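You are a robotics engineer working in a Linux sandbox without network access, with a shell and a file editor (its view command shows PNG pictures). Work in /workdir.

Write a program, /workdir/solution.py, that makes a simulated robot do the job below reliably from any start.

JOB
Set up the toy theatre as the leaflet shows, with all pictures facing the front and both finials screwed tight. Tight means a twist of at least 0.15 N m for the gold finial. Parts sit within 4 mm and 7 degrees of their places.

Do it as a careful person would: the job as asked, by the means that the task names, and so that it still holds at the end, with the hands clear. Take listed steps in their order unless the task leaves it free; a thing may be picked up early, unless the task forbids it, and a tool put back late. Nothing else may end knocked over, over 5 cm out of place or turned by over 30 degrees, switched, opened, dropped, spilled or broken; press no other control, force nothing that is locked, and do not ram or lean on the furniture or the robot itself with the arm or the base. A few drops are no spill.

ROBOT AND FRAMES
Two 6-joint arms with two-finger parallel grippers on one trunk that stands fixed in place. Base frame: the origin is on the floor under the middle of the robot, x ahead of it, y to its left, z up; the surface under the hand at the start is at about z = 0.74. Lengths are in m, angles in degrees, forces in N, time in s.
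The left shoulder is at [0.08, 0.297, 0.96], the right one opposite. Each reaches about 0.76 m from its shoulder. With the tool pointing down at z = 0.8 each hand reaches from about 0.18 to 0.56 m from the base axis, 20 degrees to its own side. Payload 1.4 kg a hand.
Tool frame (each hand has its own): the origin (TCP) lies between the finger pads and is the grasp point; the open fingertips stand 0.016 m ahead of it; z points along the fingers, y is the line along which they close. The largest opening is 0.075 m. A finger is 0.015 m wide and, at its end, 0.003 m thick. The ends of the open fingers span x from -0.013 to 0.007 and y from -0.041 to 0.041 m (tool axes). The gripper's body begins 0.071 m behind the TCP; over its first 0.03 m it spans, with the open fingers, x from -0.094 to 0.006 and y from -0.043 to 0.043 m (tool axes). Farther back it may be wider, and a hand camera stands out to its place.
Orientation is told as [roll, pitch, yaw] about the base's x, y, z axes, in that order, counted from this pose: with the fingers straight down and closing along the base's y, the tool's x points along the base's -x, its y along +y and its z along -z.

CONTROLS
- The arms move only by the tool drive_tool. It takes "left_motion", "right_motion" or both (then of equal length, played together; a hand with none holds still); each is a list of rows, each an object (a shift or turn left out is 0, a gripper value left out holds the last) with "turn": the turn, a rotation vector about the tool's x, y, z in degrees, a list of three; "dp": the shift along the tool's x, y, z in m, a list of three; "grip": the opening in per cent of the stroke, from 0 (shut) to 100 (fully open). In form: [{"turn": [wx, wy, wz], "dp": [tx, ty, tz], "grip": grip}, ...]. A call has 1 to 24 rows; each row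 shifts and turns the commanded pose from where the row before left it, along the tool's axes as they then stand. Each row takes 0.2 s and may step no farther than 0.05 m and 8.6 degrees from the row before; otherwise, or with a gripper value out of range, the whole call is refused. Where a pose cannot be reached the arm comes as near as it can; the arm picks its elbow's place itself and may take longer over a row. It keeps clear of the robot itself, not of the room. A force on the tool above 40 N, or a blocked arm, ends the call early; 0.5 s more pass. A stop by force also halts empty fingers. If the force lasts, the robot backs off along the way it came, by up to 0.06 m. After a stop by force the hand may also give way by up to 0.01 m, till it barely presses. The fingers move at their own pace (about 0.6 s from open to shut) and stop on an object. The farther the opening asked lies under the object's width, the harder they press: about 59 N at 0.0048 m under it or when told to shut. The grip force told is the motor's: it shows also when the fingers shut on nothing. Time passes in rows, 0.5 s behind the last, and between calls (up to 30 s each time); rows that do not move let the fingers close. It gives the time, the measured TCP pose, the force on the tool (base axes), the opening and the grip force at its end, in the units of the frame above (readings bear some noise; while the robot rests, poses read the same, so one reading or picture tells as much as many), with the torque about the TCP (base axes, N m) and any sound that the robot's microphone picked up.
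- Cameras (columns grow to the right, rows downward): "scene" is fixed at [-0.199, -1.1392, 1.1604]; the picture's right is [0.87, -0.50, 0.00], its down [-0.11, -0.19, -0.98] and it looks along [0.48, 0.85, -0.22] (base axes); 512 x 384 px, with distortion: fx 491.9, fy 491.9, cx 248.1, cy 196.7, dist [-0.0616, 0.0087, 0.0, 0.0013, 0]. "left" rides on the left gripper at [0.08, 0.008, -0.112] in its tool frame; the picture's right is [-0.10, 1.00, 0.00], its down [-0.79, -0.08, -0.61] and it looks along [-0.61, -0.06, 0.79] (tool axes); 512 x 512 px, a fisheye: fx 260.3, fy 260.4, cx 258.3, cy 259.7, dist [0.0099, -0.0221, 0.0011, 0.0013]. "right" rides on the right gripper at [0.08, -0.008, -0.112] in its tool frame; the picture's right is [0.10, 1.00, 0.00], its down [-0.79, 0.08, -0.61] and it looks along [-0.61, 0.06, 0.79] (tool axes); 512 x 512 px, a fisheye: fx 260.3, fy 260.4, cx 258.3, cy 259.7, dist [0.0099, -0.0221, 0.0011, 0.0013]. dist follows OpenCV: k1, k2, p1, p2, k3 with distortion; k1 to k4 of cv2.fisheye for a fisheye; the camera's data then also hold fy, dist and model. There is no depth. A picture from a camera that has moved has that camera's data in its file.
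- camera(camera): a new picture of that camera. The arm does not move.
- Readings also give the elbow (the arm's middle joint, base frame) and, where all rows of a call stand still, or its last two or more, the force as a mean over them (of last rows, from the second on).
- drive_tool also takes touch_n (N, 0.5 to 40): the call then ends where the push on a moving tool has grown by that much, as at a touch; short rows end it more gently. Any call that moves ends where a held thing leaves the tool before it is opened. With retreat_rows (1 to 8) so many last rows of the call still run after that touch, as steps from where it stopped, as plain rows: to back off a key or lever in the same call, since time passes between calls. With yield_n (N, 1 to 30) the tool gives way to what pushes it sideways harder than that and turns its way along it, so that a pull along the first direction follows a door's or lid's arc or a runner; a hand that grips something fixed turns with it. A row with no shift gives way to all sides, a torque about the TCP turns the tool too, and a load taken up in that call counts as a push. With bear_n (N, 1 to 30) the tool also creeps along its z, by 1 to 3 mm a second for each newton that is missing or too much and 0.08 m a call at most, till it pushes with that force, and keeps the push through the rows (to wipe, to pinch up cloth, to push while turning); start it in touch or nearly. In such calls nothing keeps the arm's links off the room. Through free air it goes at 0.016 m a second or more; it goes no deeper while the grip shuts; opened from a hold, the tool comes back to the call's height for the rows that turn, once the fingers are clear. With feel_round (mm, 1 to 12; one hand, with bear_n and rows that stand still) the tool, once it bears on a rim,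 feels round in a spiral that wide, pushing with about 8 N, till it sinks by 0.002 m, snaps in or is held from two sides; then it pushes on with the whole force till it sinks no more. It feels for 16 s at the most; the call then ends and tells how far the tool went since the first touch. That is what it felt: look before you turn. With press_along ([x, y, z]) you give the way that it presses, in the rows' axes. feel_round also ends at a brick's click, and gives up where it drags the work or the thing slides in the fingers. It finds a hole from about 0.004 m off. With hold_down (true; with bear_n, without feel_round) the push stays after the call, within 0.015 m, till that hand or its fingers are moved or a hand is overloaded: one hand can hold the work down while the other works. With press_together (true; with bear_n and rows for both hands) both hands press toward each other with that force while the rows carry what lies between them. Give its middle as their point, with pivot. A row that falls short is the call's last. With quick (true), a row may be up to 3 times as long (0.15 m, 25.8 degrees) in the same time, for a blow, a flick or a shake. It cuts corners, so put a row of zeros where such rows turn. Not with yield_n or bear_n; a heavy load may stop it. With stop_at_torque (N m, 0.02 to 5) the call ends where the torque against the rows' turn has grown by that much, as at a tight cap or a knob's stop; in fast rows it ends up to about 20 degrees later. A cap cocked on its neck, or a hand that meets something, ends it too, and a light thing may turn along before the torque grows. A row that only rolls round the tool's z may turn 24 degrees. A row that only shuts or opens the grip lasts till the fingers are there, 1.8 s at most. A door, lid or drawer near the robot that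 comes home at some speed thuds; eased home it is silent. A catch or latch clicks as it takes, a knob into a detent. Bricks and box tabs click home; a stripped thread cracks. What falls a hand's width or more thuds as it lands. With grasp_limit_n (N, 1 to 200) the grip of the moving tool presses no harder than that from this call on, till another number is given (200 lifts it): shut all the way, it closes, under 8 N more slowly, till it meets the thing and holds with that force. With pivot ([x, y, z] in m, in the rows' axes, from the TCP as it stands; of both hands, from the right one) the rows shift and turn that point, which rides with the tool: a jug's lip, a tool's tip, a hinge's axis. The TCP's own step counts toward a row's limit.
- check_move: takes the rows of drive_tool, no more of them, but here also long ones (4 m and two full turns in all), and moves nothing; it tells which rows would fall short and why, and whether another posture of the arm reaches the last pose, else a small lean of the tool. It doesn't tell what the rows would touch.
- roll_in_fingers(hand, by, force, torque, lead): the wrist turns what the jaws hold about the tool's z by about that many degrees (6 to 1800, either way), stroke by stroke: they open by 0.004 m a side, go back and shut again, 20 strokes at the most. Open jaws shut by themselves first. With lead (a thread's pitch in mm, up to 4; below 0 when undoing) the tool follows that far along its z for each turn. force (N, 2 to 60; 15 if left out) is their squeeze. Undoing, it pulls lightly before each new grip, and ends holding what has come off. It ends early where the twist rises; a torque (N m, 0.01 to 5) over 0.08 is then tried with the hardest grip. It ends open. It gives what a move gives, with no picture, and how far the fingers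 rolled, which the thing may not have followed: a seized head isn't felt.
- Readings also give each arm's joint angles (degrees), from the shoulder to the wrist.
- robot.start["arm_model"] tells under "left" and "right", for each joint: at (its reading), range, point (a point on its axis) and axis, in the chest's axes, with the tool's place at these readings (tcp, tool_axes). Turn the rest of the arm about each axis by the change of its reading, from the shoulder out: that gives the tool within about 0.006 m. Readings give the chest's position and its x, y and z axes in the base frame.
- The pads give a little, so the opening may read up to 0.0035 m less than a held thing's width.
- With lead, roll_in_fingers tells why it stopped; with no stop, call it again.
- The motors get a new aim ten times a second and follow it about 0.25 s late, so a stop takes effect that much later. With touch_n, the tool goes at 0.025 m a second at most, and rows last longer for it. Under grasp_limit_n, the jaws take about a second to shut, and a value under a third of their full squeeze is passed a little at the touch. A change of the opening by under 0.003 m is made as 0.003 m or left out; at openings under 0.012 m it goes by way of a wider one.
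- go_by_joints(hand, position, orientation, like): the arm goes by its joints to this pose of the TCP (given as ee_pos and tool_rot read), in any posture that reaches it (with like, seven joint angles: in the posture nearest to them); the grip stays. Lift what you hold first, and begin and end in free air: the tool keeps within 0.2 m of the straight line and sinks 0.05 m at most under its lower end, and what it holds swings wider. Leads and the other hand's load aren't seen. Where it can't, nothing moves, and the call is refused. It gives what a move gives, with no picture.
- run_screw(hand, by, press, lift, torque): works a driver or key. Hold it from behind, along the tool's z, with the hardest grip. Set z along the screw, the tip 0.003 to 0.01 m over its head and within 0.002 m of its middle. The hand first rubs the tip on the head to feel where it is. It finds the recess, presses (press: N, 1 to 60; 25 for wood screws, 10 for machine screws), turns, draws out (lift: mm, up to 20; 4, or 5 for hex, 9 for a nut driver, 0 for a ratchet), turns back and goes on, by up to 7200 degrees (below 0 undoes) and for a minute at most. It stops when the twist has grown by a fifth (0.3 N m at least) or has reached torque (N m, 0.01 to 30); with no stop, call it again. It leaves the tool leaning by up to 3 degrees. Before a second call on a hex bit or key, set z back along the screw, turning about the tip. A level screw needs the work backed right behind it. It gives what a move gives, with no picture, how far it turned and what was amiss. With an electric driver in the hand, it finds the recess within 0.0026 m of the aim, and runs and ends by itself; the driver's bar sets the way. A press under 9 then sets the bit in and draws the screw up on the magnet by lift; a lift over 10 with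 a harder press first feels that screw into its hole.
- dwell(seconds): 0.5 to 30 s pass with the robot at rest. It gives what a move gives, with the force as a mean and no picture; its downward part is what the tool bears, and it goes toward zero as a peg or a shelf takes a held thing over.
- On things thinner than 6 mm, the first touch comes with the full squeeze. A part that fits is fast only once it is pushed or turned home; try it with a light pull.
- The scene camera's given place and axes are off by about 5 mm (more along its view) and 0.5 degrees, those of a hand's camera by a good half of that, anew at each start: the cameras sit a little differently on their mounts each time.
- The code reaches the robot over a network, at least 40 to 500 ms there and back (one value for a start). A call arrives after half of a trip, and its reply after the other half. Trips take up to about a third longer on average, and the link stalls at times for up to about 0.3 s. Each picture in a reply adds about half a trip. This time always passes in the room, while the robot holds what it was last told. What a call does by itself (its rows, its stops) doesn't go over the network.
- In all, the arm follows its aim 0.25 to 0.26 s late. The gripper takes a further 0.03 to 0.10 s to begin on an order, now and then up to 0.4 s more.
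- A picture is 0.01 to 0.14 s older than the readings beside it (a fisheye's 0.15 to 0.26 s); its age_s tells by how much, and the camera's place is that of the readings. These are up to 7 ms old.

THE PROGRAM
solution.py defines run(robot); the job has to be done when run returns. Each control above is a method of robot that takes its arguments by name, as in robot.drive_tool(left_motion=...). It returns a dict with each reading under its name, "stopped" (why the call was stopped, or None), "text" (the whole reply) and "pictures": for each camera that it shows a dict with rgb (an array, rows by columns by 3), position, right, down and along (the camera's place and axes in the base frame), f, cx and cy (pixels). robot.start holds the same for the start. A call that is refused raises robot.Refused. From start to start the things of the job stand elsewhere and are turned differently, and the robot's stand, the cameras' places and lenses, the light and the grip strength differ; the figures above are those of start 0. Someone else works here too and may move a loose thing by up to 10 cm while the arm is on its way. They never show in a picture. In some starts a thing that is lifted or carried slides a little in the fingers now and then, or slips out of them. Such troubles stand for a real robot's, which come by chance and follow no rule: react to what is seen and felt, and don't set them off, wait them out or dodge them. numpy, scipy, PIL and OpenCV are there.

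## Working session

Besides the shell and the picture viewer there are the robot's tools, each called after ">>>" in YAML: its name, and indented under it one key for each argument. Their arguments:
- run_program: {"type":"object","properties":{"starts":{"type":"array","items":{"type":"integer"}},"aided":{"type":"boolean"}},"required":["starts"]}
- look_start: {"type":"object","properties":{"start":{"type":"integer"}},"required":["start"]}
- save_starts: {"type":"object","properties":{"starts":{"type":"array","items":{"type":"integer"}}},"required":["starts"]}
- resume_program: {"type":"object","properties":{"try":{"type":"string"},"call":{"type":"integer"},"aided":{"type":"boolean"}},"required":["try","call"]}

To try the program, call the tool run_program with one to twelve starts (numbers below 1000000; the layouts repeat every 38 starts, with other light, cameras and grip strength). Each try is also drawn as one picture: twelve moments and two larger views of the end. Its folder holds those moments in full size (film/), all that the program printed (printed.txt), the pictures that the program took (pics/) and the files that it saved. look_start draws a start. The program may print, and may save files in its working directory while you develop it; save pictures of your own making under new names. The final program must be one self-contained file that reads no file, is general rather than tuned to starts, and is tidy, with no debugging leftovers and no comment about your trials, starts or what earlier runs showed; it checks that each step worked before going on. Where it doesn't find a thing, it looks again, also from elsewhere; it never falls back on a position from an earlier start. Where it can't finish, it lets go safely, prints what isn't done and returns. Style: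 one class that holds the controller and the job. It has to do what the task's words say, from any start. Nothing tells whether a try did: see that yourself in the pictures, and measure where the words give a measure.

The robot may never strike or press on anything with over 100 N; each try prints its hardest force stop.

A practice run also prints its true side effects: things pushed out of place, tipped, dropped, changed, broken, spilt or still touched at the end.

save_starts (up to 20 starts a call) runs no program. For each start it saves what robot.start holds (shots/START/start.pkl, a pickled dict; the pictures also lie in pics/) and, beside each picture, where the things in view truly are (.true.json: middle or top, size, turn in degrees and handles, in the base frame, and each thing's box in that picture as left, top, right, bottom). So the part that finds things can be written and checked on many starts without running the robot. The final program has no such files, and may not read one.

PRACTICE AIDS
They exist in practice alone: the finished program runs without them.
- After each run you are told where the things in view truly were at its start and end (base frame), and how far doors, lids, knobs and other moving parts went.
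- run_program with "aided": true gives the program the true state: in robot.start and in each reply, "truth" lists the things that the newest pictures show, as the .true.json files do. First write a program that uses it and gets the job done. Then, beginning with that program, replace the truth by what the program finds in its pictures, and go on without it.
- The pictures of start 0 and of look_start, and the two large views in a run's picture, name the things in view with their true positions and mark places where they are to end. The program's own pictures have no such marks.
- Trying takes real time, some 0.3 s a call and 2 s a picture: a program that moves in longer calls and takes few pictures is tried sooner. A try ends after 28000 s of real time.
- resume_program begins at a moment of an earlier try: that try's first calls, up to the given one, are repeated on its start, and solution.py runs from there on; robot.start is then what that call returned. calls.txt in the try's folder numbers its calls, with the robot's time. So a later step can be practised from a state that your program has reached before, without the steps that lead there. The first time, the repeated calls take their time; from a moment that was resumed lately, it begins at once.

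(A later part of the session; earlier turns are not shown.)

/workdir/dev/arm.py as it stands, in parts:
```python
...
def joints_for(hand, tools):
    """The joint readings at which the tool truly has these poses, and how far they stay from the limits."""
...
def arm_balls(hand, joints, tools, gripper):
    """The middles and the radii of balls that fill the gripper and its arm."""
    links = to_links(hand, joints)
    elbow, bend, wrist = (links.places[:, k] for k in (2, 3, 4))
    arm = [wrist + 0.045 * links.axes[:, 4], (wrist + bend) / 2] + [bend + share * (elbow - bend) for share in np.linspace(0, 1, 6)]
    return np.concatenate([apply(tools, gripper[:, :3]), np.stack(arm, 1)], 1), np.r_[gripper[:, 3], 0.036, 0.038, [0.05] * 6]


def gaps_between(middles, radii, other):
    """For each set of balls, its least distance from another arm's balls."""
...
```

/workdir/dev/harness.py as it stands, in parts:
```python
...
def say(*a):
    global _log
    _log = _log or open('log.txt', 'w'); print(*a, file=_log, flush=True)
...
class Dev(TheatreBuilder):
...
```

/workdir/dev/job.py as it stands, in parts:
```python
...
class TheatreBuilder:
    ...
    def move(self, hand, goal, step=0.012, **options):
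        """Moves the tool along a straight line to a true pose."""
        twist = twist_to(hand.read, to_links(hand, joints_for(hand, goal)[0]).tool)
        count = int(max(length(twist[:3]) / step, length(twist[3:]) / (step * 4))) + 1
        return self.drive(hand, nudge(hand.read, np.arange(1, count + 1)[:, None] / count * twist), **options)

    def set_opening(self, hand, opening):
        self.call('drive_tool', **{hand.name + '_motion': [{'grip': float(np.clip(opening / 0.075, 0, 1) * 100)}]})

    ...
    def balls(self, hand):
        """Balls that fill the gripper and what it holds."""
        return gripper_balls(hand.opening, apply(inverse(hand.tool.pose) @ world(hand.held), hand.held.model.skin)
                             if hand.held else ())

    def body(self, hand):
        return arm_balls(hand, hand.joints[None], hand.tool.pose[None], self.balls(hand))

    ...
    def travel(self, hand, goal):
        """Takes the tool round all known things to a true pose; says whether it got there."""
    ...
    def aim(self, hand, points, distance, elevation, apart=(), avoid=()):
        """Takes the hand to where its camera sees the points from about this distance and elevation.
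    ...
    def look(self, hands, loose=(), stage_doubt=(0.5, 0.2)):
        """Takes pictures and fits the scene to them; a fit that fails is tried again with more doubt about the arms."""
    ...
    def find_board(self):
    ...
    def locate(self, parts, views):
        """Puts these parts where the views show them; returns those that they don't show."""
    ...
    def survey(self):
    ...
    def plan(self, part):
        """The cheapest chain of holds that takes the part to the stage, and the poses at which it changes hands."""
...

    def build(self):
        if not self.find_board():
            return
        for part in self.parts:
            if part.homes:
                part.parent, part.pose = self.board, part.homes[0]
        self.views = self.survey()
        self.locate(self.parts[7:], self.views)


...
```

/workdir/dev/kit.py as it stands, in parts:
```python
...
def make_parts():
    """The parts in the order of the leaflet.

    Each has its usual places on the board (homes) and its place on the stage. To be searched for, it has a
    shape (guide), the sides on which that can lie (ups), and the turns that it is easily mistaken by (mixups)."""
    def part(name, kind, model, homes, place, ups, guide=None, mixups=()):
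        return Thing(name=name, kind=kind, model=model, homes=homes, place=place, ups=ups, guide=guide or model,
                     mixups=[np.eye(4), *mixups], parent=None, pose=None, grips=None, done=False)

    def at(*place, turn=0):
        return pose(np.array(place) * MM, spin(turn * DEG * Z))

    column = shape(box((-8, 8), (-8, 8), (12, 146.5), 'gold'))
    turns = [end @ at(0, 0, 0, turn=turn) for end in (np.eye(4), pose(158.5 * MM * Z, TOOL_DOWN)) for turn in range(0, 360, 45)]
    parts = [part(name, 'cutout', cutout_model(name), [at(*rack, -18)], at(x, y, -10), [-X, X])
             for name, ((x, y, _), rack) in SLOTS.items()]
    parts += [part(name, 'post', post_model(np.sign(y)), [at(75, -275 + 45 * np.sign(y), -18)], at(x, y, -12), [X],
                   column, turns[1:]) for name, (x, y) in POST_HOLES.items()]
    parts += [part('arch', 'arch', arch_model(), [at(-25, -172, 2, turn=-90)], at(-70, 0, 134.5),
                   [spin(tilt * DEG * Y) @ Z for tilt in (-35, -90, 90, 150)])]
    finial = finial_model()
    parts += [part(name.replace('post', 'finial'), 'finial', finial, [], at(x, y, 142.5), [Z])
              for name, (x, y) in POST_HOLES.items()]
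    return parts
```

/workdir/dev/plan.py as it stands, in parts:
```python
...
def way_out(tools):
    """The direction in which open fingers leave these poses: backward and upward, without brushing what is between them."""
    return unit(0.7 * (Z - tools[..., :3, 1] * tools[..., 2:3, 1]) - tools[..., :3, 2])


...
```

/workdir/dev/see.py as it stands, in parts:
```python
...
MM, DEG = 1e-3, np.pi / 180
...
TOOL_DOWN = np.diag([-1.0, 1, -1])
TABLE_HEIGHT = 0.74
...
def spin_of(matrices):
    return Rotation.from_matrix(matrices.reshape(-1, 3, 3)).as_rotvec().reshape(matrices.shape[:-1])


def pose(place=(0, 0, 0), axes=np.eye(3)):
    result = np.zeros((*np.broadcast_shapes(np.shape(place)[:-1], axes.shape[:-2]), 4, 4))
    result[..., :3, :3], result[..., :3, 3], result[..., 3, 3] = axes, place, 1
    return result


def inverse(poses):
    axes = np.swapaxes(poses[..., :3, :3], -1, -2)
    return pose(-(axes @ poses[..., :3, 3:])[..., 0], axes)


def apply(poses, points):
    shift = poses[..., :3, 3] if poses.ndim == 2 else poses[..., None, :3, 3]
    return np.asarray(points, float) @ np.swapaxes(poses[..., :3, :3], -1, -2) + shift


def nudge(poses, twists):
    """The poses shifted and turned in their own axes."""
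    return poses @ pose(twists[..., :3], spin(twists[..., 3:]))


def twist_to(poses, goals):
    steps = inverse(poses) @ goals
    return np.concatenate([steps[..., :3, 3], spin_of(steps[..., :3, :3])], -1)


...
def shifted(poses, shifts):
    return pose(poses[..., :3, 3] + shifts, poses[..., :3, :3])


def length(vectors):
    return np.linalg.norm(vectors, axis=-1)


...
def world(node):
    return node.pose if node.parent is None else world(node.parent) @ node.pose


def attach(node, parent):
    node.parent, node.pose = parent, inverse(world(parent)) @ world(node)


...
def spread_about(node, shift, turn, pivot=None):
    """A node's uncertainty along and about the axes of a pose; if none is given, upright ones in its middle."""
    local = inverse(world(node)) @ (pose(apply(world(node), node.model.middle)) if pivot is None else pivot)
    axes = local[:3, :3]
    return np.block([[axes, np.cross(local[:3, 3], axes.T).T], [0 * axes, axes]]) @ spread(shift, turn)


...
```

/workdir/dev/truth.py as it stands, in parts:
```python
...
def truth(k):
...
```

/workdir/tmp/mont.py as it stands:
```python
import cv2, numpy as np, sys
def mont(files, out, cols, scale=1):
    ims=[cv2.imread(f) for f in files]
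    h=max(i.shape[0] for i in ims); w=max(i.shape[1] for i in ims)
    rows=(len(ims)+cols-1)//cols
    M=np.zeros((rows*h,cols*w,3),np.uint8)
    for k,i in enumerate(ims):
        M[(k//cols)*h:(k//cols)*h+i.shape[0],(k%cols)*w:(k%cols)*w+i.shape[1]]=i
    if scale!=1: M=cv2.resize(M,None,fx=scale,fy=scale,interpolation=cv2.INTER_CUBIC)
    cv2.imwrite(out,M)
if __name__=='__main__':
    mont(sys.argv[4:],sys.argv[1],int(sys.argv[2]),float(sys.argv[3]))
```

```bash
cd /workdir/dev; cat find.py harness.py dbg.py truth.py ../build.py; cat ../tmp/p1.py ../tmp/dry.py
```

```text
from arm import *


# ---------------------------------------------------------------- searching pictures

def likeness(colours, paints):
    """How much the colours look like these paints, from 0 to 1; shade and sheen count less than hue."""
    miss, tones = tone(colours) - TONES[paints], TONES[paints]
    vivid, ray = length(tones[..., :2]), unit(tones[..., :2] + 1e-6)
    paler = np.sum(miss[..., :2] * ray, -1) / (0.05 + 0.22 * vivid)
    other = (miss[..., 0] * ray[..., 1] - miss[..., 1] * ray[..., 0]) / (0.05 + 0.07 * vivid)
    return (1 + (paler ** 2 + other ** 2 + (miss[..., 2] / 0.35) ** 2) / 6) ** -3 * (paints != PAINT['unknown'])


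def resting(model, up):
    """The model's pose with this side up, its middle over the origin and its lowest point at height 0."""
    axes = Rotation.align_vectors([Z], [up])[0].as_matrix()
    skin = model.skin @ axes.T
    return pose(-np.r_[(axes @ model.middle)[:2], skin[:, 2].min()], axes)


def stencil(model, rest):
    """Points that are seen from above on the resting model, their paints, and points on the floor around it."""
    skin = apply(rest, model.skin)
    pitch = max(2 * MM, np.sqrt(np.prod(np.ptp(skin, axis=0)[:2]) / 160))
    low, high = skin.min(0) - 3 * pitch, skin.max(0) + 3 * pitch
    grid = np.mgrid[low[0]:high[0]:pitch, low[1]:high[1]:pitch, 0:1].reshape(3, -1).T
    rays = unit(grid - 2 * Z)
    face, depth = cast(2 * Z, rays, apply(rest, model.faces))
    apart = cKDTree(skin[:, :2]).query(grid[:, :2])[0]
    rim = grid[(face < 0) & (apart > 5 * MM) & (apart < 5 * MM + 1.2 * pitch)]
    return (2 * Z + rays * depth[:, None])[face >= 0], model.paints[face[face >= 0]], rim[::len(rim) // 40 + 1]


def backdrop(view, nodes):
    """The view at half size: its colours, how well the known things explain them, and the points of these that it shows."""
    grid = np.mgrid[0:view.rgb.shape[0]:2, 0:view.rgb.shape[1]:2].transpose(1, 2, 0)[..., ::-1] + 0.0
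    colours = view.rgb[::2, ::2]
    _, behind, depths = (each.reshape(grid.shape[:2]) for each in look_along(view, grid.reshape(-1, 2), nodes))
    explained = np.max([likeness(colours, np.roll(behind, step, axis)) for step in (-1, 1) for axis in (0, 1)], 0)
    return Thing(view=view, colours=colours, explained=explained,
                 floors=world(view.eye)[:3, 3] + to_rays(view, grid) * depths[..., None],
                 clear=in_picture(view, grid) & (behind != PAINT['hand']) & (depths < 0.55))


def suggest(back, model, ups, turns, most):
    """Poses at which the model, lying on the known things, would explain colours that these don't explain."""
    view, floors, origin = back.view, back.floors, world(back.view.eye)[:3, 3]
    own = np.unique(model.paints)
    evidence = np.stack([(likeness(back.colours, paint) - back.explained) * back.clear for paint in own] + [0.0 * back.clear])
    evidence[own.size] = -np.maximum(evidence[np.flatnonzero(own != PAINT['board'])].max(0), 0)
    evidence = ndimage.gaussian_filter(evidence, (0, 0.8, 0.8))
    evidence[:, [0, -1]] = evidence[:, :, [0, -1]] = 0
    scored = []
    for up in ups:
        rest = resting(model, up)
        points, paints, rim = stencil(model, rest)
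        layers = np.r_[np.searchsorted(own, paints), np.full(len(rim), own.size)]
        weights = np.r_[np.full(len(points), 1 / len(points)), np.full(len(rim), 0.8 / len(rim))]
        main = np.bincount(layers[:len(points)], paints != PAINT['board']).argmax()
        anchors = points[layers[:len(points)] == main]
        anchors = anchors[len(anchors) // 8::len(anchors) // 4 + 1]
        pitch = max(3 * MM, model.radius / 16)
        seeds = floors[(evidence[main] > 0.25) & (floors[..., 2] < TABLE_HEIGHT + 0.035)]
        seeds = seeds[thin_out(seeds[:, :2], pitch)][:, None]
        seeds = seeds + (origin - seeds) * anchors[:, 2:] / (origin[2] - seeds[..., 2:])
        for turn in turns if len(seeds) else ():
            middles = (seeds - anchors @ spin(turn * Z).T).reshape(-1, 3)
            poses = pose(middles[thin_out(middles, pitch)], spin(turn * Z))
            cells = to_pixels(view, apply(inverse(world(view.eye)) @ poses, np.r_[points, rim])) / 2
            cells = np.clip(np.round(cells).astype(int), 0, np.array(floors.shape[1::-1]) - 1)
            scores = evidence[layers, cells[..., 1], cells[..., 0]] @ weights
            scored += [(scores[k], id(up), poses[k] @ rest) for k in np.argsort(-scores)[:4] if scores[k] > 0.1]
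    chosen = []
    for score, kind, place in sorted(scored, key=lambda each: -each[0]):
        if len(chosen) < most and not any(kind == other and alike(model, place, taken, 0.5) for _, other, taken in chosen):
            chosen.append((score, kind, place))
    return [(score, place) for score, _, place in chosen]


def alike(model, first, second, within):
    """Whether the model fills the same space at two poses, within this share of its size."""
    apart = cKDTree(apply(first, model.skin)).query(apply(second, model.skin[::8]))[0]
    return np.percentile(apart, 95) < within * (0.3 * model.radius + 0.015)


def agreement(views, nodes, node):
    """How much of the node the pictures should show, and how well the colours match its paints at each spot."""
    seen, matches = [], [np.zeros(1)]
    for view in views:
        pixels = project(view, apply(world(node), node.model.skin[::3]))
        pixels = pixels[thin_out(pixels, 3)]
        inside = pixels[in_picture(view, pixels)]
        owners, paints, _ = look_along(view, inside, nodes)
        own = (owners == [each is node for each in nodes].index(True)) & (paints != PAINT['unknown'])
        seen.append(own.sum() / len(pixels))
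        if own.any():
            matches.append(likeness(sample(view.rgb, inside[None, own])[0], paints[own]))
    return max(seen), np.concatenate(matches)


def weigh(views, nodes, model, place):
    """Fits the model to the views from this place on: how well it shows there (about 1 at best), and its pose then."""
    trial = frame('trial', None, place, model)
    for shift, turn, rounds in ((6, 8, 3), (2, 4, 2)):
        result = fit(views, nodes + [trial], [trial], [(trial, spread_about(trial, shift, turn))], rounds)
        count, share = result.count['trial'], result.share['trial']
        if share < 0.2:
            return 0.0, trial.pose
    seen, colours = agreement(views, nodes + [trial], trial)
    sunk = max(0, TABLE_HEIGHT - apply(trial.pose, model.skin)[:, 2].min())
    return share * count / (count + 8) + 0.6 * colours.mean() - 0.5 * max(0, 0.5 - seen) - 25 * sunk, trial.pose


def sightings(backs, nodes, guide, ups):
    """The different poses at which the views seem to show the guide, with their scores."""
    views, turns = [back.view for back in backs], np.arange(0, 360, 10) * DEG
    guesses = [(*guess, back.view) for back in backs for guess in suggest(back, guide, ups, turns, 6)]
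    found = []
    for worth, place, view in sorted(guesses, key=lambda each: -each[0])[:24]:
        sight = world(view.eye)[:3, 3] - apply(place, guide.middle)
        for raised in (place, shifted(place, 0.016 * sight / sight[2]))[:2 if worth > 0.3 else 1]:
            if not any(score > 1 and alike(guide, raised, taken, 0.15) for score, taken in found):
                found.append(weigh(views, nodes, guide, raised))
    found.sort(key=lambda each: -each[0])
    return [(score, place) for k, (score, place) in enumerate(found)
            if score > 0.4 and not any(alike(guide, place, taken, 0.1) for _, taken in found[:k])]


def readings_of(views, nodes, part, place):
    """The scores and the poses of the likeliest ways in which the part can be turned at this place."""
    def colours(trial):
        return np.sum(np.minimum(agreement(views, nodes + [trial], trial)[1], 0.45) - 0.15)

    trials = [frame('trial', None, place @ mixup, part.model) for mixup in part.mixups]
    return [weigh(views, nodes, part.model, trial.pose) for trial in sorted(trials, key=colours)[-3:]]


def clash(first, first_place, second, second_place):
    """Whether two parts would fill the same space."""
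    apart = cKDTree(apply(first_place, first.model.skin)).query(apply(second_place, second.model.skin))[0]
    return (apart < 4 * MM).sum() > 0.3 * min(len(first.model.skin), len(second.model.skin))
# development only: logs, overlays and checkpoints round the builder
import pickle as _pk, time as _time, os as _os, traceback as _tb
np.set_printoptions(precision=1, suppress=True, linewidth=200)
_K = np.r_[[1e3] * 3, [1 / DEG] * 3]
_log = None
def say(*a):
    global _log
    _log = _log or open('log.txt', 'w'); print(*a, file=_log, flush=True)
def _overlay(view, nodes, wanted):
    im = cv2.resize(np.clip(255 * (view.rgb.clip(0) / 255) ** 0.85, 0, 255).astype(np.uint8), None, fx=2, fy=2, interpolation=cv2.INTER_CUBIC)
    m = outlines(view, nodes, wanted)
    if len(m.owner):
        st, me = find_steps(m, 3); f = ((abs(st) < 1.2) & (me > 0.15)).any(1)
        for p, g in zip(m.pixels, f):
            c = ((p + 0.5) * 2 - 0.5) * 16; cv2.circle(im, (int(c[0]), int(c[1])), 12, (0, 255, 0) if g else (255, 0, 255), -1, cv2.LINE_AA, 4)
    return im[..., ::-1]
class Spy:
    def __init__(s, robot): s.r = robot; s.start = robot.start; s.Refused = getattr(robot, 'Refused', Exception); s.n = 0; s.t = 0; s.calls = []
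    def __getattr__(s, name):
        def f(**kw):
            r = getattr(s.r, name)(**kw); s.n += 1; s.t = r.get('time', s.t)
            s.calls.append((s.n, name, kw, {k: v for k, v in r.items() if k not in ('pictures', 'text')}))
            extra = [l for l in r['text'].split('\n') if l and not l.startswith(('left_', 'right_', 'chest', 'time', 'left joints', 'right joints'))] if name != 'camera' else []
            if r['stopped'] or extra: say(f'   #{s.n} {name} !', r['stopped'], extra)
            return r
        return f
class Dev(TheatreBuilder):
    depth = 0; QUIET = ('other', 'nodes', 'call', 'room', 'balls', 'body', 'view_of', 'snap', 'keep', 'drive', 'route', 'align', 'look')
    def __init__(s, robot):
        super().__init__(Spy(robot)); s.lessons = []; _os.makedirs('ov', exist_ok=True)
    def align(s, views, loose=(), *a, **kw):
        before = [v.hand.tool.pose for v in views] + [s.stage.pose] + [n.pose for n, _ in loose]; t = _time.time()
        r = super().align(views, loose, *a, **kw)
        after = [v.hand.tool.pose for v in views] + [s.stage.pose] + [n.pose for n, _ in loose]
        say('  ' * s.depth + f'#{s.robot.n} align', 'ok' if r.good else 'BAD', f'{_time.time()-t:.1f}s', [(c, round(float(x), 2)) for c, x in r.by_view], {k: (r.count[k], round(x, 2)) for k, x in r.share.items() if k != 'board'},
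            *[f'{n}{twist_to(x, y) * _K}' for n, x, y in zip([v.hand.name[0] for v in views] + ['st'] + ['pt'] * 9, before, after) if n != 'st' or np.abs(twist_to(x, y) * _K).max() > 0.25])
        for k, v in enumerate(views):
            n = s.robot.n - len(views) + 1 + k
            cv2.imwrite(f'ov/{n:03d}_{v.hand.name}.jpg', _overlay(v, s.nodes(), [x for x in s.nodes() if x is not s.table]))
            root = np.eye(6)
            s.lessons.append(dict(n=n, hand=v.hand.name, good=r.good, joints=v.hand.joints, read=v.hand.read, tool=v.hand.tool.pose, before=before[k], eye=v.hand.eye.pose, opening=v.hand.opening, held=v.hand.held and v.hand.held.name,
                                  poses={x.name: world(x) for x in s.nodes() + v.blinds}, by_view=r.by_view[k]))
        return r
    def checkpoint(s, tag):
        _pk.dump({k: v for k, v in vars(s).items() if k not in ('robot', 'lessons')}, open(f'state_{s.robot.n:03d}.pkl', 'wb')); say(f'== checkpoint {s.robot.n} {tag} t={s.robot.t}')
def _short(x):
    if isinstance(x, Thing): return getattr(x, 'name', 'thing')
    if isinstance(x, np.ndarray): return str(x[:3, 3] * 1e3) if x.shape == (4, 4) else str(x) if x.size < 7 else 'array'
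    if isinstance(x, (list, tuple)): return '[' + ','.join(_short(y) for y in x[:4]) + ']'
    return f'{x:.4g}' if isinstance(x, float) else str(x)
def _wrap(name):
    def f(s, *a, **kw):
        t = _time.time(); big = name not in ('move', 'set_opening', 'travel')
        if big: say('  ' * s.depth + f'#{s.robot.n} > {name}', *map(_short, a))
        s.depth += 1
        try: r = getattr(TheatreBuilder, name)(s, *a, **kw)
        finally: s.depth -= 1
        more = ''
        if not big: h = a[0]; more = f'F{h.force} w{h.opening*1e3:.1f}' + (f' err{np.r_[(h.tool.pose[:3,3]-a[1][:3,3])*1e3, spin_of(h.tool.pose[:3,:3]@a[1][:3,:3].T)/DEG]}' if name != 'set_opening' else '')
        say('  ' * s.depth + f'#{s.robot.n} < {name}', *(() if big else map(_short, a)), '->', _short(r), f'{_time.time()-t:.1f}s', more); return r
    return f
for _n, _f in list(vars(TheatreBuilder).items()):
    if callable(_f) and not _n.startswith('_') and _n not in Dev.QUIET: setattr(Dev, _n, _wrap(_n))
def run(robot):
    d = Dev(robot); t = _time.time()
    try: dev_main(d)
    except Exception: say(_tb.format_exc()); print(_tb.format_exc()[-600:])
    finally:
        _pk.dump((d.lessons, d.robot.calls), open('record.pkl', 'wb')); d.checkpoint('end'); print(f'real {_time.time()-t:.0f}s')
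def restore(d, path):
    vars(d).update(_pk.load(open(path, 'rb'))); d.depth = 0; d.robot.n = int(path[-7:-4])
import pickle, numpy as np, cv2
from see import *
from vis import save, grid
np.set_printoptions(precision=2,suppress=True,linewidth=170)
K=np.r_[[1e3]*3,[1/DEG]*3]
def cam_pose(p):
    U,_,V=np.linalg.svd(np.array([p['right'],p['down'],p['along']]).T); return pose(p['position'],U@V)
def overlay(view,nodes,wanted=None,sc=2,crop=None,raw=None):
    im=cv2.resize(np.clip(view.rgb if raw is None else raw,0,255).astype(np.uint8),None,fx=sc,fy=sc,interpolation=cv2.INTER_CUBIC)
    m=outlines(view,nodes,wanted or [n for n in nodes if len(n.model.points)])
    if len(m.owner):
        st,me=find_steps(m,3); f=((abs(st)<1.2)&(me>0.15)).any(1)
        for p,g in zip(m.pixels,f):
            c=((p+0.5)*sc-0.5)*16; cv2.circle(im,(int(c[0]),int(c[1])),12,(0,255,0) if g else (255,0,255),-1,cv2.LINE_AA,4)
    if crop: im=im[int(crop[1]*sc):int(crop[3]*sc),int(crop[0]*sc):int(crop[2]*sc)]
    return im
def rect(view,o,ex,ey,nx,ny,raw=None):
    u,v=np.meshgrid(np.arange(nx),np.arange(ny))
    return sample(view.rgb if raw is None else raw.astype(np.float32),project(view,np.array(o)+u[...,None]*np.array(ex)+v[...,None]*np.array(ey)))
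def tile(ims,cols):
    h=max(i.shape[0] for i in ims); w=max(i.shape[1] for i in ims); M=np.zeros((h*((len(ims)+cols-1)//cols),w*cols,3),np.uint8)
    for k,i in enumerate(ims): M[k//cols*h:k//cols*h+i.shape[0],k%cols*w:k%cols*w+i.shape[1]]=np.clip(i,0,255)
    return M
import json,glob,numpy as np
def truth(k):
    T={};F=[]
    for f in glob.glob(f'/workdir/shots/{k%38}/pics/*.true.json'):
        for t in json.load(open(f))['things']:
            T.setdefault(t['name'],t)
            if t['name']=='gold finial' and t['centre'] not in F: F.append(t['centre'])
    b=T['tower cutout']['centre']; T['S']=np.array([round(b[0]+.03,2),round(b[1]+.285,2),0.764]); T['F']=F
    return T
import sys,re
def body(n): return re.sub(r'^from (see|kit|arm|find|plan|job) import \*\n+','',open(f'/workdir/dev/{n}.py').read(),flags=re.M).strip('\n')
import os
src='\n\n\n'.join(body(n) for n in('see','kit','arm','find','plan','job') if os.path.exists(f'/workdir/dev/{n}.py'))+'\n'
if len(sys.argv)>1:
    main=open(sys.argv[1]).read() if os.path.isfile(sys.argv[1]) else 'def dev_main(d): d.build()\n'
    src+='\n\n'+open('/workdir/dev/harness.py').read()+main
open('/workdir/solution.py','w').write(src); compile(src,'solution.py','exec')
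import sys,pickle,time,glob,os; sys.path.insert(0,'/workdir/dev')
from job import *
from dbg import *
from truth import truth
class R: pass
def setup(k,pull=0):
    r=R(); r.start=pickle.load(open(f'/workdir/shots/{k}/start.pkl','rb')); d=TheatreBuilder(r); S=truth(k)['S']
    d.board.pose=pose(S+(0,-0.374,0))@turned(pull/748*Z)@pose((0,0.374,0))
    L=pickle.load(open(f'/workdir/tmp/lay{k}.pkl','rb'))
    for p in d.parts:
        if p.name in L: p.parent,p.pose=d.board,L[p.name]
        elif p.homes: p.parent,p.pose=d.board,p.homes[0]
    return d,S
def show(d,p,holds):
    G=world(d.stage)@p.place
    return ' > '.join(f'{h.hand.name[0]}{h.width*1e3:.0f}' for h in holds)+(f' s{np.degrees(np.arccos(-(G@holds[-1].pose)[2,2].clip(-1,1))):.0f}' if holds else '')
if __name__=='__main__':
  for k in map(int,sys.argv[2:]):
    d,S=setup(k,float(sys.argv[1])); s=f'{k:2d} {S[:2]}'; t=time.time()
    for p in d.parts[:10]:
        c,holds=d.plan(p); s+=f' | {p.name[:5]} {c:.1f} '+show(d,p,holds)
        p.parent,p.pose=d.stage,p.place
    print(s,f'{time.time()-t:.0f}s',flush=True)
# a kinematic stand-in for the robot, to catch plain bugs: pictures are the start's
import sys,pickle,os,numpy as np
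sys.path.insert(0,'/workdir'); os.makedirs('/tmp/dry',exist_ok=True); os.chdir('/tmp/dry')
import solution as S
class Fake:
    Refused=Exception
    def __init__(s,k): s.start=pickle.load(open(f'/workdir/shots/{k}/start.pkl','rb')); s.st={k:v for k,v in s.start.items() if k!='pictures'}; s.st['text']=''
    def camera(s,camera): return dict(pictures={camera:s.start['pictures'][camera]},text='',stopped=None)
    def drive_tool(s,**kw):
        for h in('left','right'):
            T=S.pose(s.st[h+'_ee_pos'],S.Rotation.from_euler('xyz',s.st[h+'_tool_rot'],degrees=True).as_matrix()@S.TOOL_DOWN)
            for r in kw.get(h+'_motion',[]):
                assert S.length(np.array(r.get('dp',[0,0,0])))<=0.05 and S.length(np.array(r.get('turn',[0,0,0])))<=8.6,r
                T=S.nudge(T,np.r_[r.get('dp',[0,0,0]),np.array(r.get('turn',[0,0,0]))*S.DEG])
                if 'grip' in r: s.st[h+'_width']=r['grip']*.00075
            s.st[h+'_ee_pos']=T[:3,3]; s.st[h+'_tool_rot']=S.Rotation.from_matrix(T[:3,:3]@S.TOOL_DOWN).as_euler('xyz',degrees=True)
        return dict(s.st)
if __name__=='__main__': S.run(Fake(int(sys.argv[1]))); print(open('log.txt').read())
```

View /workdir/start0/pics/000_scene.png

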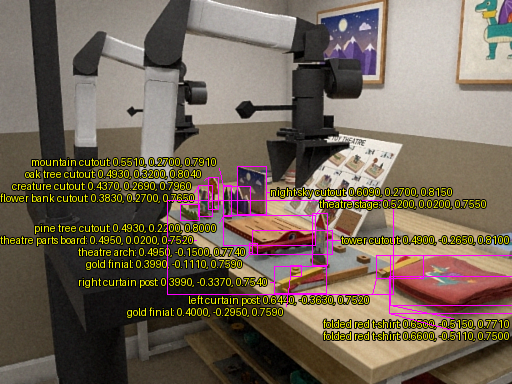

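```bash
cd /workdir; ls; ls runs | tr '\n' ' '; ls tmp | tr '\n' ' '; python - <<'E'
import sys; sys.path.insert(0,'dev')
from truth import truth
for k in range(38):
    T=truth(k); print(k,T['S'][:2],end=' | ')
E
```

```text
build.py
dev
dev_old
pics
runs
shots
solution.py
start0
tmp
002_start1 004_start8 005_start23 006_start23 007_start8 008_start8 009_start0 010_start0 011_start2 012_start12 012_start15 012_start17 012_start19 012_start25 012_start29 012_start33 012_start36 012_start37 012_start4 012_start5 012_start7 013_start7 014_start45 014_start7 a.png b.png board1.0.pkl board2.2.pkl c1.py c2.py col.pkl dry.py f1.py f2.py f3.py g1.py lay12.pkl lay15.pkl lay17.pkl lay19.pkl lay25.pkl lay29.pkl lay33.pkl lay36.pkl lay37.pkl lay4.pkl lay5.pkl lay7.pkl loc23.pkl loc8.pkl m1.py m2.py m3.py m4.py m5.py m6.py m7.py m8.py m9.py m_fric.py m_guard.py mont.py p1.py p2.py p3.py p4.py r1.py s1.py s2.py s3.pkl s3.py s4.py s5.py s6.py t1.py 0 [0.52 0.02] | 1 [0.47 0.02] | 2 [0.52 0.02] | 3 [ 0.47 -0.03] | 4 [ 0.52 -0.08] | 5 [ 0.52 -0.08] | 6 [ 0.47 -0.13] | 7 [0.37 0.02] | 8 [ 0.47 -0.08] | 9 [0.47 0.02] | 10 [0.47 0.02] | 11 [ 0.42 -0.03] | 12 [0.52 0.02] | 13 [0.52 0.02] | 14 [ 0.47 -0.03] | 15 [ 0.47 -0.03] | 16 [0.52 0.07] | 17 [ 0.47 -0.08] | 18 [0.52 0.07] | 19 [ 0.52 -0.08] | 20 [ 0.52 -0.08] | 21 [0.52 0.02] | 22 [ 0.52 -0.08] | 23 [ 0.37 -0.03] | 24 [ 0.42 -0.13] | 25 [ 0.47 -0.03] | 26 [ 0.42 -0.08] | 27 [ 0.47 -0.03] | 28 [0.42 0.02] | 29 [ 0.42 -0.08] | 30 [ 0.47 -0.13] | 31 [ 0.47 -0.03] | 32 [ 0.37 -0.03] | 33 [0.42 0.02] | 34 [0.47 0.02] | 35 [ 0.47 -0.08] | 36 [0.57 0.02] | 37 [ 0.47 -0.03] | 
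```

```bash
cd /workdir/dev; python - <<'E'
s=open('job.py').read()
i=s.index("    def build(self):")
s=s[:i]+'''    # ------------------------------------------------------------ handling

    def park(self, hand):
        return any(self.travel(hand, pose((x, y * hand.side, TABLE_HEIGHT + z), TOOL_DOWN))
                   for x, y, z in ((0.27, 0.36, 0.23), (0.22, 0.45, 0.2)))

    def reach(self, hand, goal):
        """Takes the tool to a true pose; the other hand makes way if it has to."""
        other = self.other(hand)
        there = arm_balls(hand, joints_for(hand, goal[None])[0], goal[None], self.balls(hand))
        if other.held is None and gaps_between(*there, self.body(other))[0] < 0.04:
            self.park(other)
        if not (self.travel(hand, goal) or other.held is None and self.park(other) and self.travel(hand, goal)):
            raise RuntimeError(f'the {hand.name} hand finds no free way')

    def watch(self, part, hands, scale=1):
        """Looks at the part and brings its pose up to date."""
        if part.parent is self.board or part.parent is self.stage:
            doubt = spread_about(part, 1.5 * scale, 2 * scale)
        else:
            doubt = spread_about(part, scale * np.array([1.5, 0.5, 1.5]), scale * np.array([1, 2.5, 1]), world(part.parent))
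        result = self.look(hands, [(part, doubt)])
        if not result.good or result.share[part.name] < 0.35:
            raise RuntimeError(f"the {part.name} isn't seen where it should be")
        return result

    def grasp(self, part, hold):
        """Shuts the hand on the part, which is its load from then on."""
        hand = hold.hand
        self.set_opening(hand, 0)
        if abs(hand.opening - hold.width + MM) > 2.5 * MM + 0.1 * hold.width:
            raise RuntimeError(f'the fingers missed the {part.name}')
        slide = twist_to(hold.pose, inverse(world(part)) @ hand.tool.pose) * (1, 0, 1, 0, 1, 0)
        part.parent, part.pose = hand.tool, inverse(nudge(hold.pose, slide))
        hand.held, hand.width = part, hold.width

    def pick(self, part, hold):
        def short_of(distance):
            goal = world(part) @ hold.skew @ hold.pose
            return shifted(goal, distance * way_out(goal))

        hand = hold.hand
        self.set_opening(hand, hold.width + 14 * MM)
        self.reach(hand, short_of(0.04))
        for distance in (0.018, 0):
            self.watch(part, [hand])
            self.move(hand, short_of(distance), 0.006)
        self.watch(part, [hand])
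        if length(hand.tool.pose[:3, 3] - short_of(0)[:3, 3]) > 2 * MM:
            self.move(hand, short_of(0), 0.006)
        self.grasp(part, hold)
        self.move(hand, shifted(hand.tool.pose, 0.028 * Z), 0.006)

    def let_go(self, hand, parent):
        attach(hand.held, parent)
        hand.held = None
        self.set_opening(hand, hand.width + 9 * MM)

    def misses(self, part):
        """How far the part's feet are from their places, in the stage's axes."""
        return apply(inverse(world(self.stage)) @ world(part), part.feet) - apply(part.place, part.feet)

    def place(self, part, hand):
        def above(height):
            return shifted(world(self.stage) @ part.place, height * Z) @ inverse(part.pose)

        watcher = self.other(hand)
        self.reach(hand, above(part.depth + 0.018))
        self.watch(part, [hand], 2)
        self.set_opening(watcher, 0)
        points = np.r_[apply(world(self.stage) @ part.place, part.feet) + part.depth * Z, apply(world(part), part.model.skin[::200])]
        hands = [hand, watcher] if self.aim(watcher, points, 0.19, 35 * DEG, [world(hand.eye)[:3, 3]]) else [hand]
        self.watch(part, hands, 2)
        for attempt in range(5):
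            for height in (6, 3, 3, 3, 3):
                self.move(hand, above(part.depth + height * MM), 0.004)
                self.watch(part, hands)
                if height < 4 and np.abs(self.misses(part)[:, :2]).max() < 0.8 * MM:
                    break
            self.move(hand, shifted(hand.tool.pose, (part.depth - 6 * MM - self.misses(part)[:, 2].mean()) * Z), 0.002)
            self.watch(part, hands)
            if self.misses(part)[:, 2].max() < part.depth - 2.5 * MM:
                break
            self.move(hand, above(part.depth + 8 * MM), 0.004)
        else:
            raise RuntimeError(f"the {part.name} doesn't go in")
        self.move(hand, above(-4 * MM), 0.002)
        self.watch(part, hands)
        self.move(hand, above(0), 0.002)
        self.let_go(hand, self.stage)
        self.move(hand, shifted(hand.tool.pose, 0.04 * way_out(hand.tool.pose)), 0.006)
        self.watch(part, hands)
        self.misses(part)

    def install(self, part):
        cost, holds = self.plan(part)
        if not holds:
            raise RuntimeError(f'no hand can take the {part.name} to its place')
        self.pick(part, holds[0])
        self.place(part, holds[-1].hand)

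    def build(self):
        if not self.find_board():
            return
        for part in self.parts:
            if part.homes:
                part.parent, part.pose = self.board, part.homes[0]
        self.views = self.survey()
        self.locate(self.parts[7:], self.views)
        for part in self.parts[:7]:
            self.install(part)


def run(robot):
    TheatreBuilder(robot).build()
'''
open('job.py','w').write(s)
s=open('kit.py').read()
s=s.replace('''    def part(name, kind, model, homes, place, ups, guide=None, mixups=()):
        return Thing(name=name, kind=kind, model=model, homes=homes, place=place, ups=ups, guide=guide or model,
''','''    def part(name, kind, model, homes, place, foot, depth, ups, guide=None, mixups=()):
        return Thing(name=name, kind=kind, model=model, homes=homes, place=place, ups=ups, guide=guide or model,
                     feet=np.outer((1, -1), foot * MM * Y), depth=depth * MM,
''')
s=s.replace("at(x, y, -10), [-X, X])\n             for name, ((x, y, _), rack)","at(x, y, -10), width / 2, 10, [-X, X])\n             for name, ((x, y, width), rack)")
s=s.replace("at(x, y, -12), [X],","at(x, y, -12), 5, 12, [X],")
s=s.replace("at(-70, 0, 134.5),","at(-70, 0, 134.5), 100, 18.5,")
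s=s.replace("at(x, y, 142.5), [Z])","at(x, y, 142.5), 0, 10.5, [Z])")
open('kit.py','w').write(s)
s=open('harness.py').read()
s=s.replace("'align', 'look')","'align', 'look', 'misses', 'goal_costs', 'source_costs', 'meeting', 'watch')")
s=s.replace("    def checkpoint(s, tag):","""    def watch(s, part, *a, **kw):
        r = super().watch(part, *a, **kw); m = s.misses(part) * 1e3
        if np.abs(m).max() < 45: say('  ' * s.depth + '      miss', m.ravel(), 'tilt', spin_of((inverse(world(s.stage) @ part.place) @ world(part))[:3, :3]) / DEG)
        return r
    def install(s, part):
        s.checkpoint(part.name); return TheatreBuilder.install(s, part)
    def checkpoint(s, tag):""")
s=s.replace("and _n not in Dev.QUIET:","and _n not in Dev.QUIET and _n not in vars(Dev):")
open('harness.py','w').write(s)
E
cd ..; python build.py dev && echo built
```

```text
built
```

>>> run_program:
  starts: [11,15]

```text
start 11: the program ran to its end; ended at 67 s after 20 calls; force stops 0; side effects: flat grass is still touched; picture: runs/015_start11/film.png
truly, at the start (base frame, m): flower bank cutout middle [0.283, 0.22, 0.765], turned -90.0 degrees; creature cutout middle [0.337, 0.219, 0.796], turned -90.0 degrees; oak tree cutout middle [0.393, 0.27, 0.804], turned -90.0 degrees; pine tree cutout middle [0.393, 0.17, 0.8], turned -90.0 degrees; tower cutout middle [0.39, -0.315, 0.81], turned -90.0 degrees; mountain cutout middle [0.451, 0.22, 0.791], turned -90.0 degrees; night sky cutout middle [0.509, 0.22, 0.815], turned -90.0 degrees; left curtain post middle [0.581, -0.238, 0.748], turned 170.0 degrees; right curtain post middle [0.485, -0.389, 0.754], turned 85.0 degrees; theatre arch middle [0.395, -0.2, 0.774], turned -180.0 degrees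; gold finial middle [0.318, -0.24, 0.759], turned 111.0 degrees; gold finial middle [0.328, -0.3, 0.759], turned 93.0 degrees; theatre parts board middle [0.395, -0.03, 0.752], turned -90.0 degrees; theatre stage middle [0.42, -0.03, 0.755], turned -90.0 degrees; folded red t-shirt middle [0.55, -0.564, 0.771], turned -89.0 degrees; folded red t-shirt middle [0.56, -0.56, 0.75], turned -91.0 degrees
truly, at the end (base frame, m): flower bank cutout middle [0.375, -0.024, 0.805], turned -89.0 degrees; creature cutout middle [0.337, 0.219, 0.796], turned -90.0 degrees; oak tree cutout middle [0.393, 0.27, 0.804], turned -90.0 degrees; pine tree cutout middle [0.393, 0.17, 0.8], turned -90.0 degrees; tower cutout middle [0.39, -0.315, 0.81], turned -90.0 degrees; mountain cutout middle [0.451, 0.22, 0.791], turned -90.0 degrees; night sky cutout middle [0.509, 0.22, 0.815], turned -90.0 degrees; left curtain post middle [0.581, -0.238, 0.748], turned 170.0 degrees; right curtain post middle [0.485, -0.389, 0.754], turned 85.0 degrees; theatre arch middle [0.395, -0.2, 0.774], turned -180.0 degrees; gold finial middle [0.318, -0.24, 0.759], turned 111.0 degrees; gold finial middle [0.328, -0.3, 0.759], turned 93.0 degrees; theatre stage middle [0.42, -0.03, 0.755], turned -90.0 degrees; theatre parts board middle [0.395, -0.03, 0.752], turned -90.0 degrees; folded red t-shirt middle [0.55, -0.564, 0.771], turned -89.0 degrees; folded red t-shirt middle [0.56, -0.56, 0.75], turned -91.0 degrees
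ace(part, holds[-1].hand)
    ~~~~~~~~~~^^^^^^^^^^^^^^^^^^^^^^
  File "solution.py", line 1514, in f
    try: r = getattr(TheatreBuilder, name)(s, *a, **kw)
             ~~~~~~~~~~~~~~~~~~~~~~~~~~~~~^^^^^^^^^^^^^
  File "solution.py", line 1404, in place
    self.watch(part, [hand], 2)
    ~~~~~~~~~~^^^^^^^^^^^^^^^^^
  File "solution.py", line 1497, in watch
    r = super().watch(part, *a, **kw); m = s.misses(part) * 1e3
  File "solution.py", line 1359, in watch
    raise RuntimeError(f"the {part.name} isn't seen where it should be")
RuntimeError: the flower bank isn't seen where it should be

real 102s

start 15: the program ran to its end; ended at 58 s after 16 calls; force stops 0; side effects: none; picture: runs/015_start15/film.png
truly, at the start (base frame, m): flower bank cutout middle [0.333, 0.22, 0.765], turned -90.0 degrees; creature cutout middle [0.387, 0.219, 0.796], turned -90.0 degrees; oak tree cutout middle [0.443, 0.27, 0.804], turned -90.0 degrees; pine tree cutout middle [0.443, 0.17, 0.8], turned -90.0 degrees; tower cutout middle [0.445, -0.315, 0.81], turned -90.0 degrees; mountain cutout middle [0.501, 0.22, 0.791], turned -90.0 degrees; night sky cutout middle [0.559, 0.22, 0.815], turned -90.0 degrees; left curtain post middle [0.303, -0.153, 0.754], turned -61.0 degrees; right curtain post middle [0.466, -0.402, 0.77], turned -138.0 degrees; theatre arch middle [0.445, -0.2, 0.774], turned 180.0 degrees; gold finial middle [0.35, -0.265, 0.759], turned -90.0 degrees; gold finial middle [0.364, -0.343, 0.759], turned -176.0 degrees; theatre parts board middle [0.445, -0.03, 0.752], turned -90.0 degrees; theatre stage middle [0.47, -0.03, 0.755], turned -90.0 degrees
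truly, at the end (base frame, m): flower bank cutout middle [0.333, 0.22, 0.765], turned -90.0 degrees; creature cutout middle [0.387, 0.219, 0.796], turned -90.0 degrees; oak tree cutout middle [0.443, 0.27, 0.804], turned -90.0 degrees; pine tree cutout middle [0.443, 0.17, 0.8], turned -90.0 degrees; tower cutout middle [0.445, -0.315, 0.81], turned -90.0 degrees; mountain cutout middle [0.501, 0.22, 0.791], turned -90.0 degrees; night sky cutout middle [0.559, 0.22, 0.815], turned -90.0 degrees; left curtain post middle [0.303, -0.153, 0.754], turned -61.0 degrees; right curtain post middle [0.466, -0.402, 0.77], turned -138.0 degrees; theatre arch middle [0.445, -0.2, 0.774], turned 180.0 degrees; gold finial middle [0.35, -0.265, 0.759], turned -90.0 degrees; gold finial middle [0.364, -0.343, 0.759], turned -176.0 degrees; folded red t-shirt middle [0.6, -0.565, 0.771], turned -89.0 degrees; folded red t-shirt middle [0.61, -0.561, 0.75], turned -91.0 degrees; theatre parts board middle [0.445, -0.03, 0.752], turned -90.0 degrees; theatre stage middle [0.47, -0.03, 0.755], turned -90.0 degrees
n install
    self.pick(part, holds[0])
    ~~~~~~~~~^^^^^^^^^^^^^^^^
  File "solution.py", line 1514, in f
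    try: r = getattr(TheatreBuilder, name)(s, *a, **kw)
             ~~~~~~~~~~~~~~~~~~~~~~~~~~~~~^^^^^^^^^^^^^
  File "solution.py", line 1383, in pick
    self.watch(part, [hand])
    ~~~~~~~~~~^^^^^^^^^^^^^^
  File "solution.py", line 1497, in watch
    r = super().watch(part, *a, **kw); m = s.misses(part) * 1e3
  File "solution.py", line 1359, in watch
    raise RuntimeError(f"the {part.name} isn't seen where it should be")
RuntimeError: the flower bank isn't seen where it should be

real 94s
```

```bash
cd /workdir; sed -i "s/print(_tb.format_exc()\[-600:\])/print(_tb.format_exc().strip().split('\\\\n')[-1])/" dev/harness.py; grep -n "format_exc" dev/harness.py; for k in 11 15; do sed -n '/checkpoint/,$p' runs/015_start$k/log.txt | grep -v '^  File\|^    [a-z~^]' | cut -c1-220; done; ls runs/015_start11/ov; python tmp/mont.py tmp/a.png 2 0.7 runs/015_start11/ov/01[46]_left.jpg runs/015_start11/ov/020_left.jpg runs/015_start15/ov/016_left.jpg
```

```text
73:    except Exception: say(_tb.format_exc()); print(_tb.format_exc().strip().split('\n')[-1])
== checkpoint 8 flower bank t=16.6
  #8 > plan flower bank
  #8 < plan -> [1.629,[thing]] 1.0s 
  #8 > pick flower bank thing
    #9 < set_opening left 0.018 -> None 20.8s F[-0.5  1.1 -1.2] w18.0
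    #9 > reach left [282.2 194.7 818.4]
      #10 < travel left [282.2 194.7 818.4] -> True 3.5s F[ 1.8 -1.8 -0.3] w18.0 err[ 2.5 -1.9  0.8  0.  -0.1  0.1]
    #10 < reach -> None 3.5s 
    #11 align ok 0.2s [(791, 0.8)] {'stage': (215, 0.98), 'flower bank': (166, 0.54)} l[-0.9  1.6  2.5  1.   1.2 -0.3] pt[-2.  -0.4  0.4 -0.6  1.5  1. ]
    #12 < move left [281.9 191.4 797.3] 0.006 -> None 2.1s F[-0.7  1.2  0.3] w18.0 err[ 0.3  0.3  1.9  0.3 -0.8 -0.3]
    #13 align ok 0.2s [(637, 0.82)] {'stage': (181, 0.97), 'flower bank': (81, 0.37)} l[-0.5  1.5 -0.3 -0.2 -0.1  0. ] pt[ 1.5 -0.1 -0.   0.  -1.  -0.9]
    #14 < move left [282.1 188.5 779.5] 0.006 -> None 1.6s F[0.3 0.4 0.6] w18.0 err[-0.2  0.4 -0.9 -0.2  0.1  0.6]
    #15 align ok 0.2s [(637, 0.74)] {'stage': (121, 0.91), 'flower bank': (168, 0.6)} l[ 1.1  0.9  0.  -0.   0.  -0.2] pt[-0.8  0.   0.2  0.  -0.1  1.2]
    #16 < move left [281.7 188.5 779.6] 0.006 -> None 1.1s F[0.  0.1 0.1] w18.0 err[-0.8  0.7 -1.7 -0.3  0.4 -0.3]
    #16 > grasp flower bank thing
      #17 < set_opening left 0 -> None 2.7s F[0.4 0.6 0.7] w3.4
    #17 < grasp -> None 2.7s 
    #18 < move left [282.3 189.2 805.7] 0.006 -> None 5.9s F[0.3 0.8 0.1] w3.4 err[-2.   0.4 -0.9  0.3  0.7  0. ]
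  #18 < pick -> None 42.9s 
  #18 > place flower bank left
    #18 > reach left [372.1 -59.5 813. ]
      #19 < travel left [372.1 -59.5 813. ] -> True 7.7s F[-1.6  2.2  0.4] w3.4 err[ 0.2  2.   5.3 -0.7 -0.4  0.4]
    #19 < reach -> None 7.7s 
    #20 align ok 0.2s [(850, 0.9)] {'stage': (546, 1.0), 'flower bank': (99, 0.13)} l[ 4.3  4.9 -0.5 -0.1  0.6 -0.1] pt[-0.3 -0.7 -0.3 -0.6 -0.1  0.5]
Traceback (most recent call last):
RuntimeError: the flower bank isn't seen where it should be

== checkpoint 20 end t=66.3
== checkpoint 9 flower bank t=19.7
  #9 > plan flower bank
  #9 < plan -> [1.77,[thing]] 1.1s 
  #9 > pick flower bank thing
    #10 < set_opening left 0.018 -> None 22.6s F[-2.   0.9 -0.2] w17.9
    #10 > reach left [332.6 201.8 818.4]
      #11 < travel left [332.6 201.8 818.4] -> True 2.9s F[ 3.4 -1.5 -0.5] w17.9 err[ 1.4 -4.2 -1.2 -0.5  0.6 -0.3]
    #11 < reach -> None 2.9s 
    #12 align ok 0.2s [(764, 0.82)] {'stage': (214, 0.96), 'flower bank': (159, 0.53)} l[-0.1  0.5 -1.6 -0.3  0.2  0.5] pt[-1.3 -0.3  0.  -0.2  1.8  0.2]
    #13 < move left [333.  198.3 796.7] 0.006 -> None 1.3s F[ 0.  -0.3  1.1] w17.9 err[ 0.9  0.2  1.8  0.1 -0.7 -0.2]
    #14 align ok 0.2s [(655, 0.81)] {'stage': (158, 0.94), 'flower bank': (134, 0.6)} l[-0.2  0.1 -1.6 -0.2  0.   0.1] pt[-0.2 -0.2  0.2 -0.6  0.7 -0.1]
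    #15 < move left [332.6 195.6 779.4] 0.006 -> None 1.2s F[-1.7 -0.7  0.9] w17.9 err[-0.7  0.9 -0.2  0.3  0.   0.1]
    #16 align ok 0.2s [(510, 0.71)] {'stage': (112, 0.94), 'flower bank': (78, 0.33)} l[ 0.7  0.4 -0.2 -0.1  0.1  0. ] pt[ 0.4 -0.1  0.  -0.  -0.6 -0. ]
Traceback (most recent call last):
RuntimeError: the flower bank isn't seen where it should be

== checkpoint 16 end t=57.4
-01_left.jpg
000_right.jpg
004_right.jpg
006_right.jpg
008_left.jpg
011_left.jpg
013_left.jpg
015_left.jpg
020_left.jpg[ WARN:0@0.006] global loadsave.cpp:275 findDecoder imread_('runs/015_start11/ov/01[46]_left.jpg'): can't open/read file: check file path/integrity
Traceback (most recent call last):
  File "/workdir/tmp/mont.py", line 12, in <module>
    mont(sys.argv[4:],sys.argv[1],int(sys.argv[2]),float(sys.argv[3]))
    ~~~~^^^^^^^^^^^^^^^^^^^^^^^^^^^^^^^^^^^^^^^^^^^^^^^^^^^^^^^^^^^^^^
  File "/workdir/tmp/mont.py", line 4, in mont
    h=max(i.shape[0] for i in ims); w=max(i.shape[1] for i in ims)
  File "/workdir/tmp/mont.py", line 4, in <genexpr>
    h=max(i.shape[0] for i in ims); w=max(i.shape[1] for i in ims)
          ^^^^^^^
AttributeError: 'NoneType' object has no attribute 'shape'
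```

```bash
cd /workdir; python tmp/mont.py tmp/a.png 2 0.7 runs/015_start11/ov/01[135]_left.jpg runs/015_start11/ov/020_left.jpg
```

```text
(no output)
```

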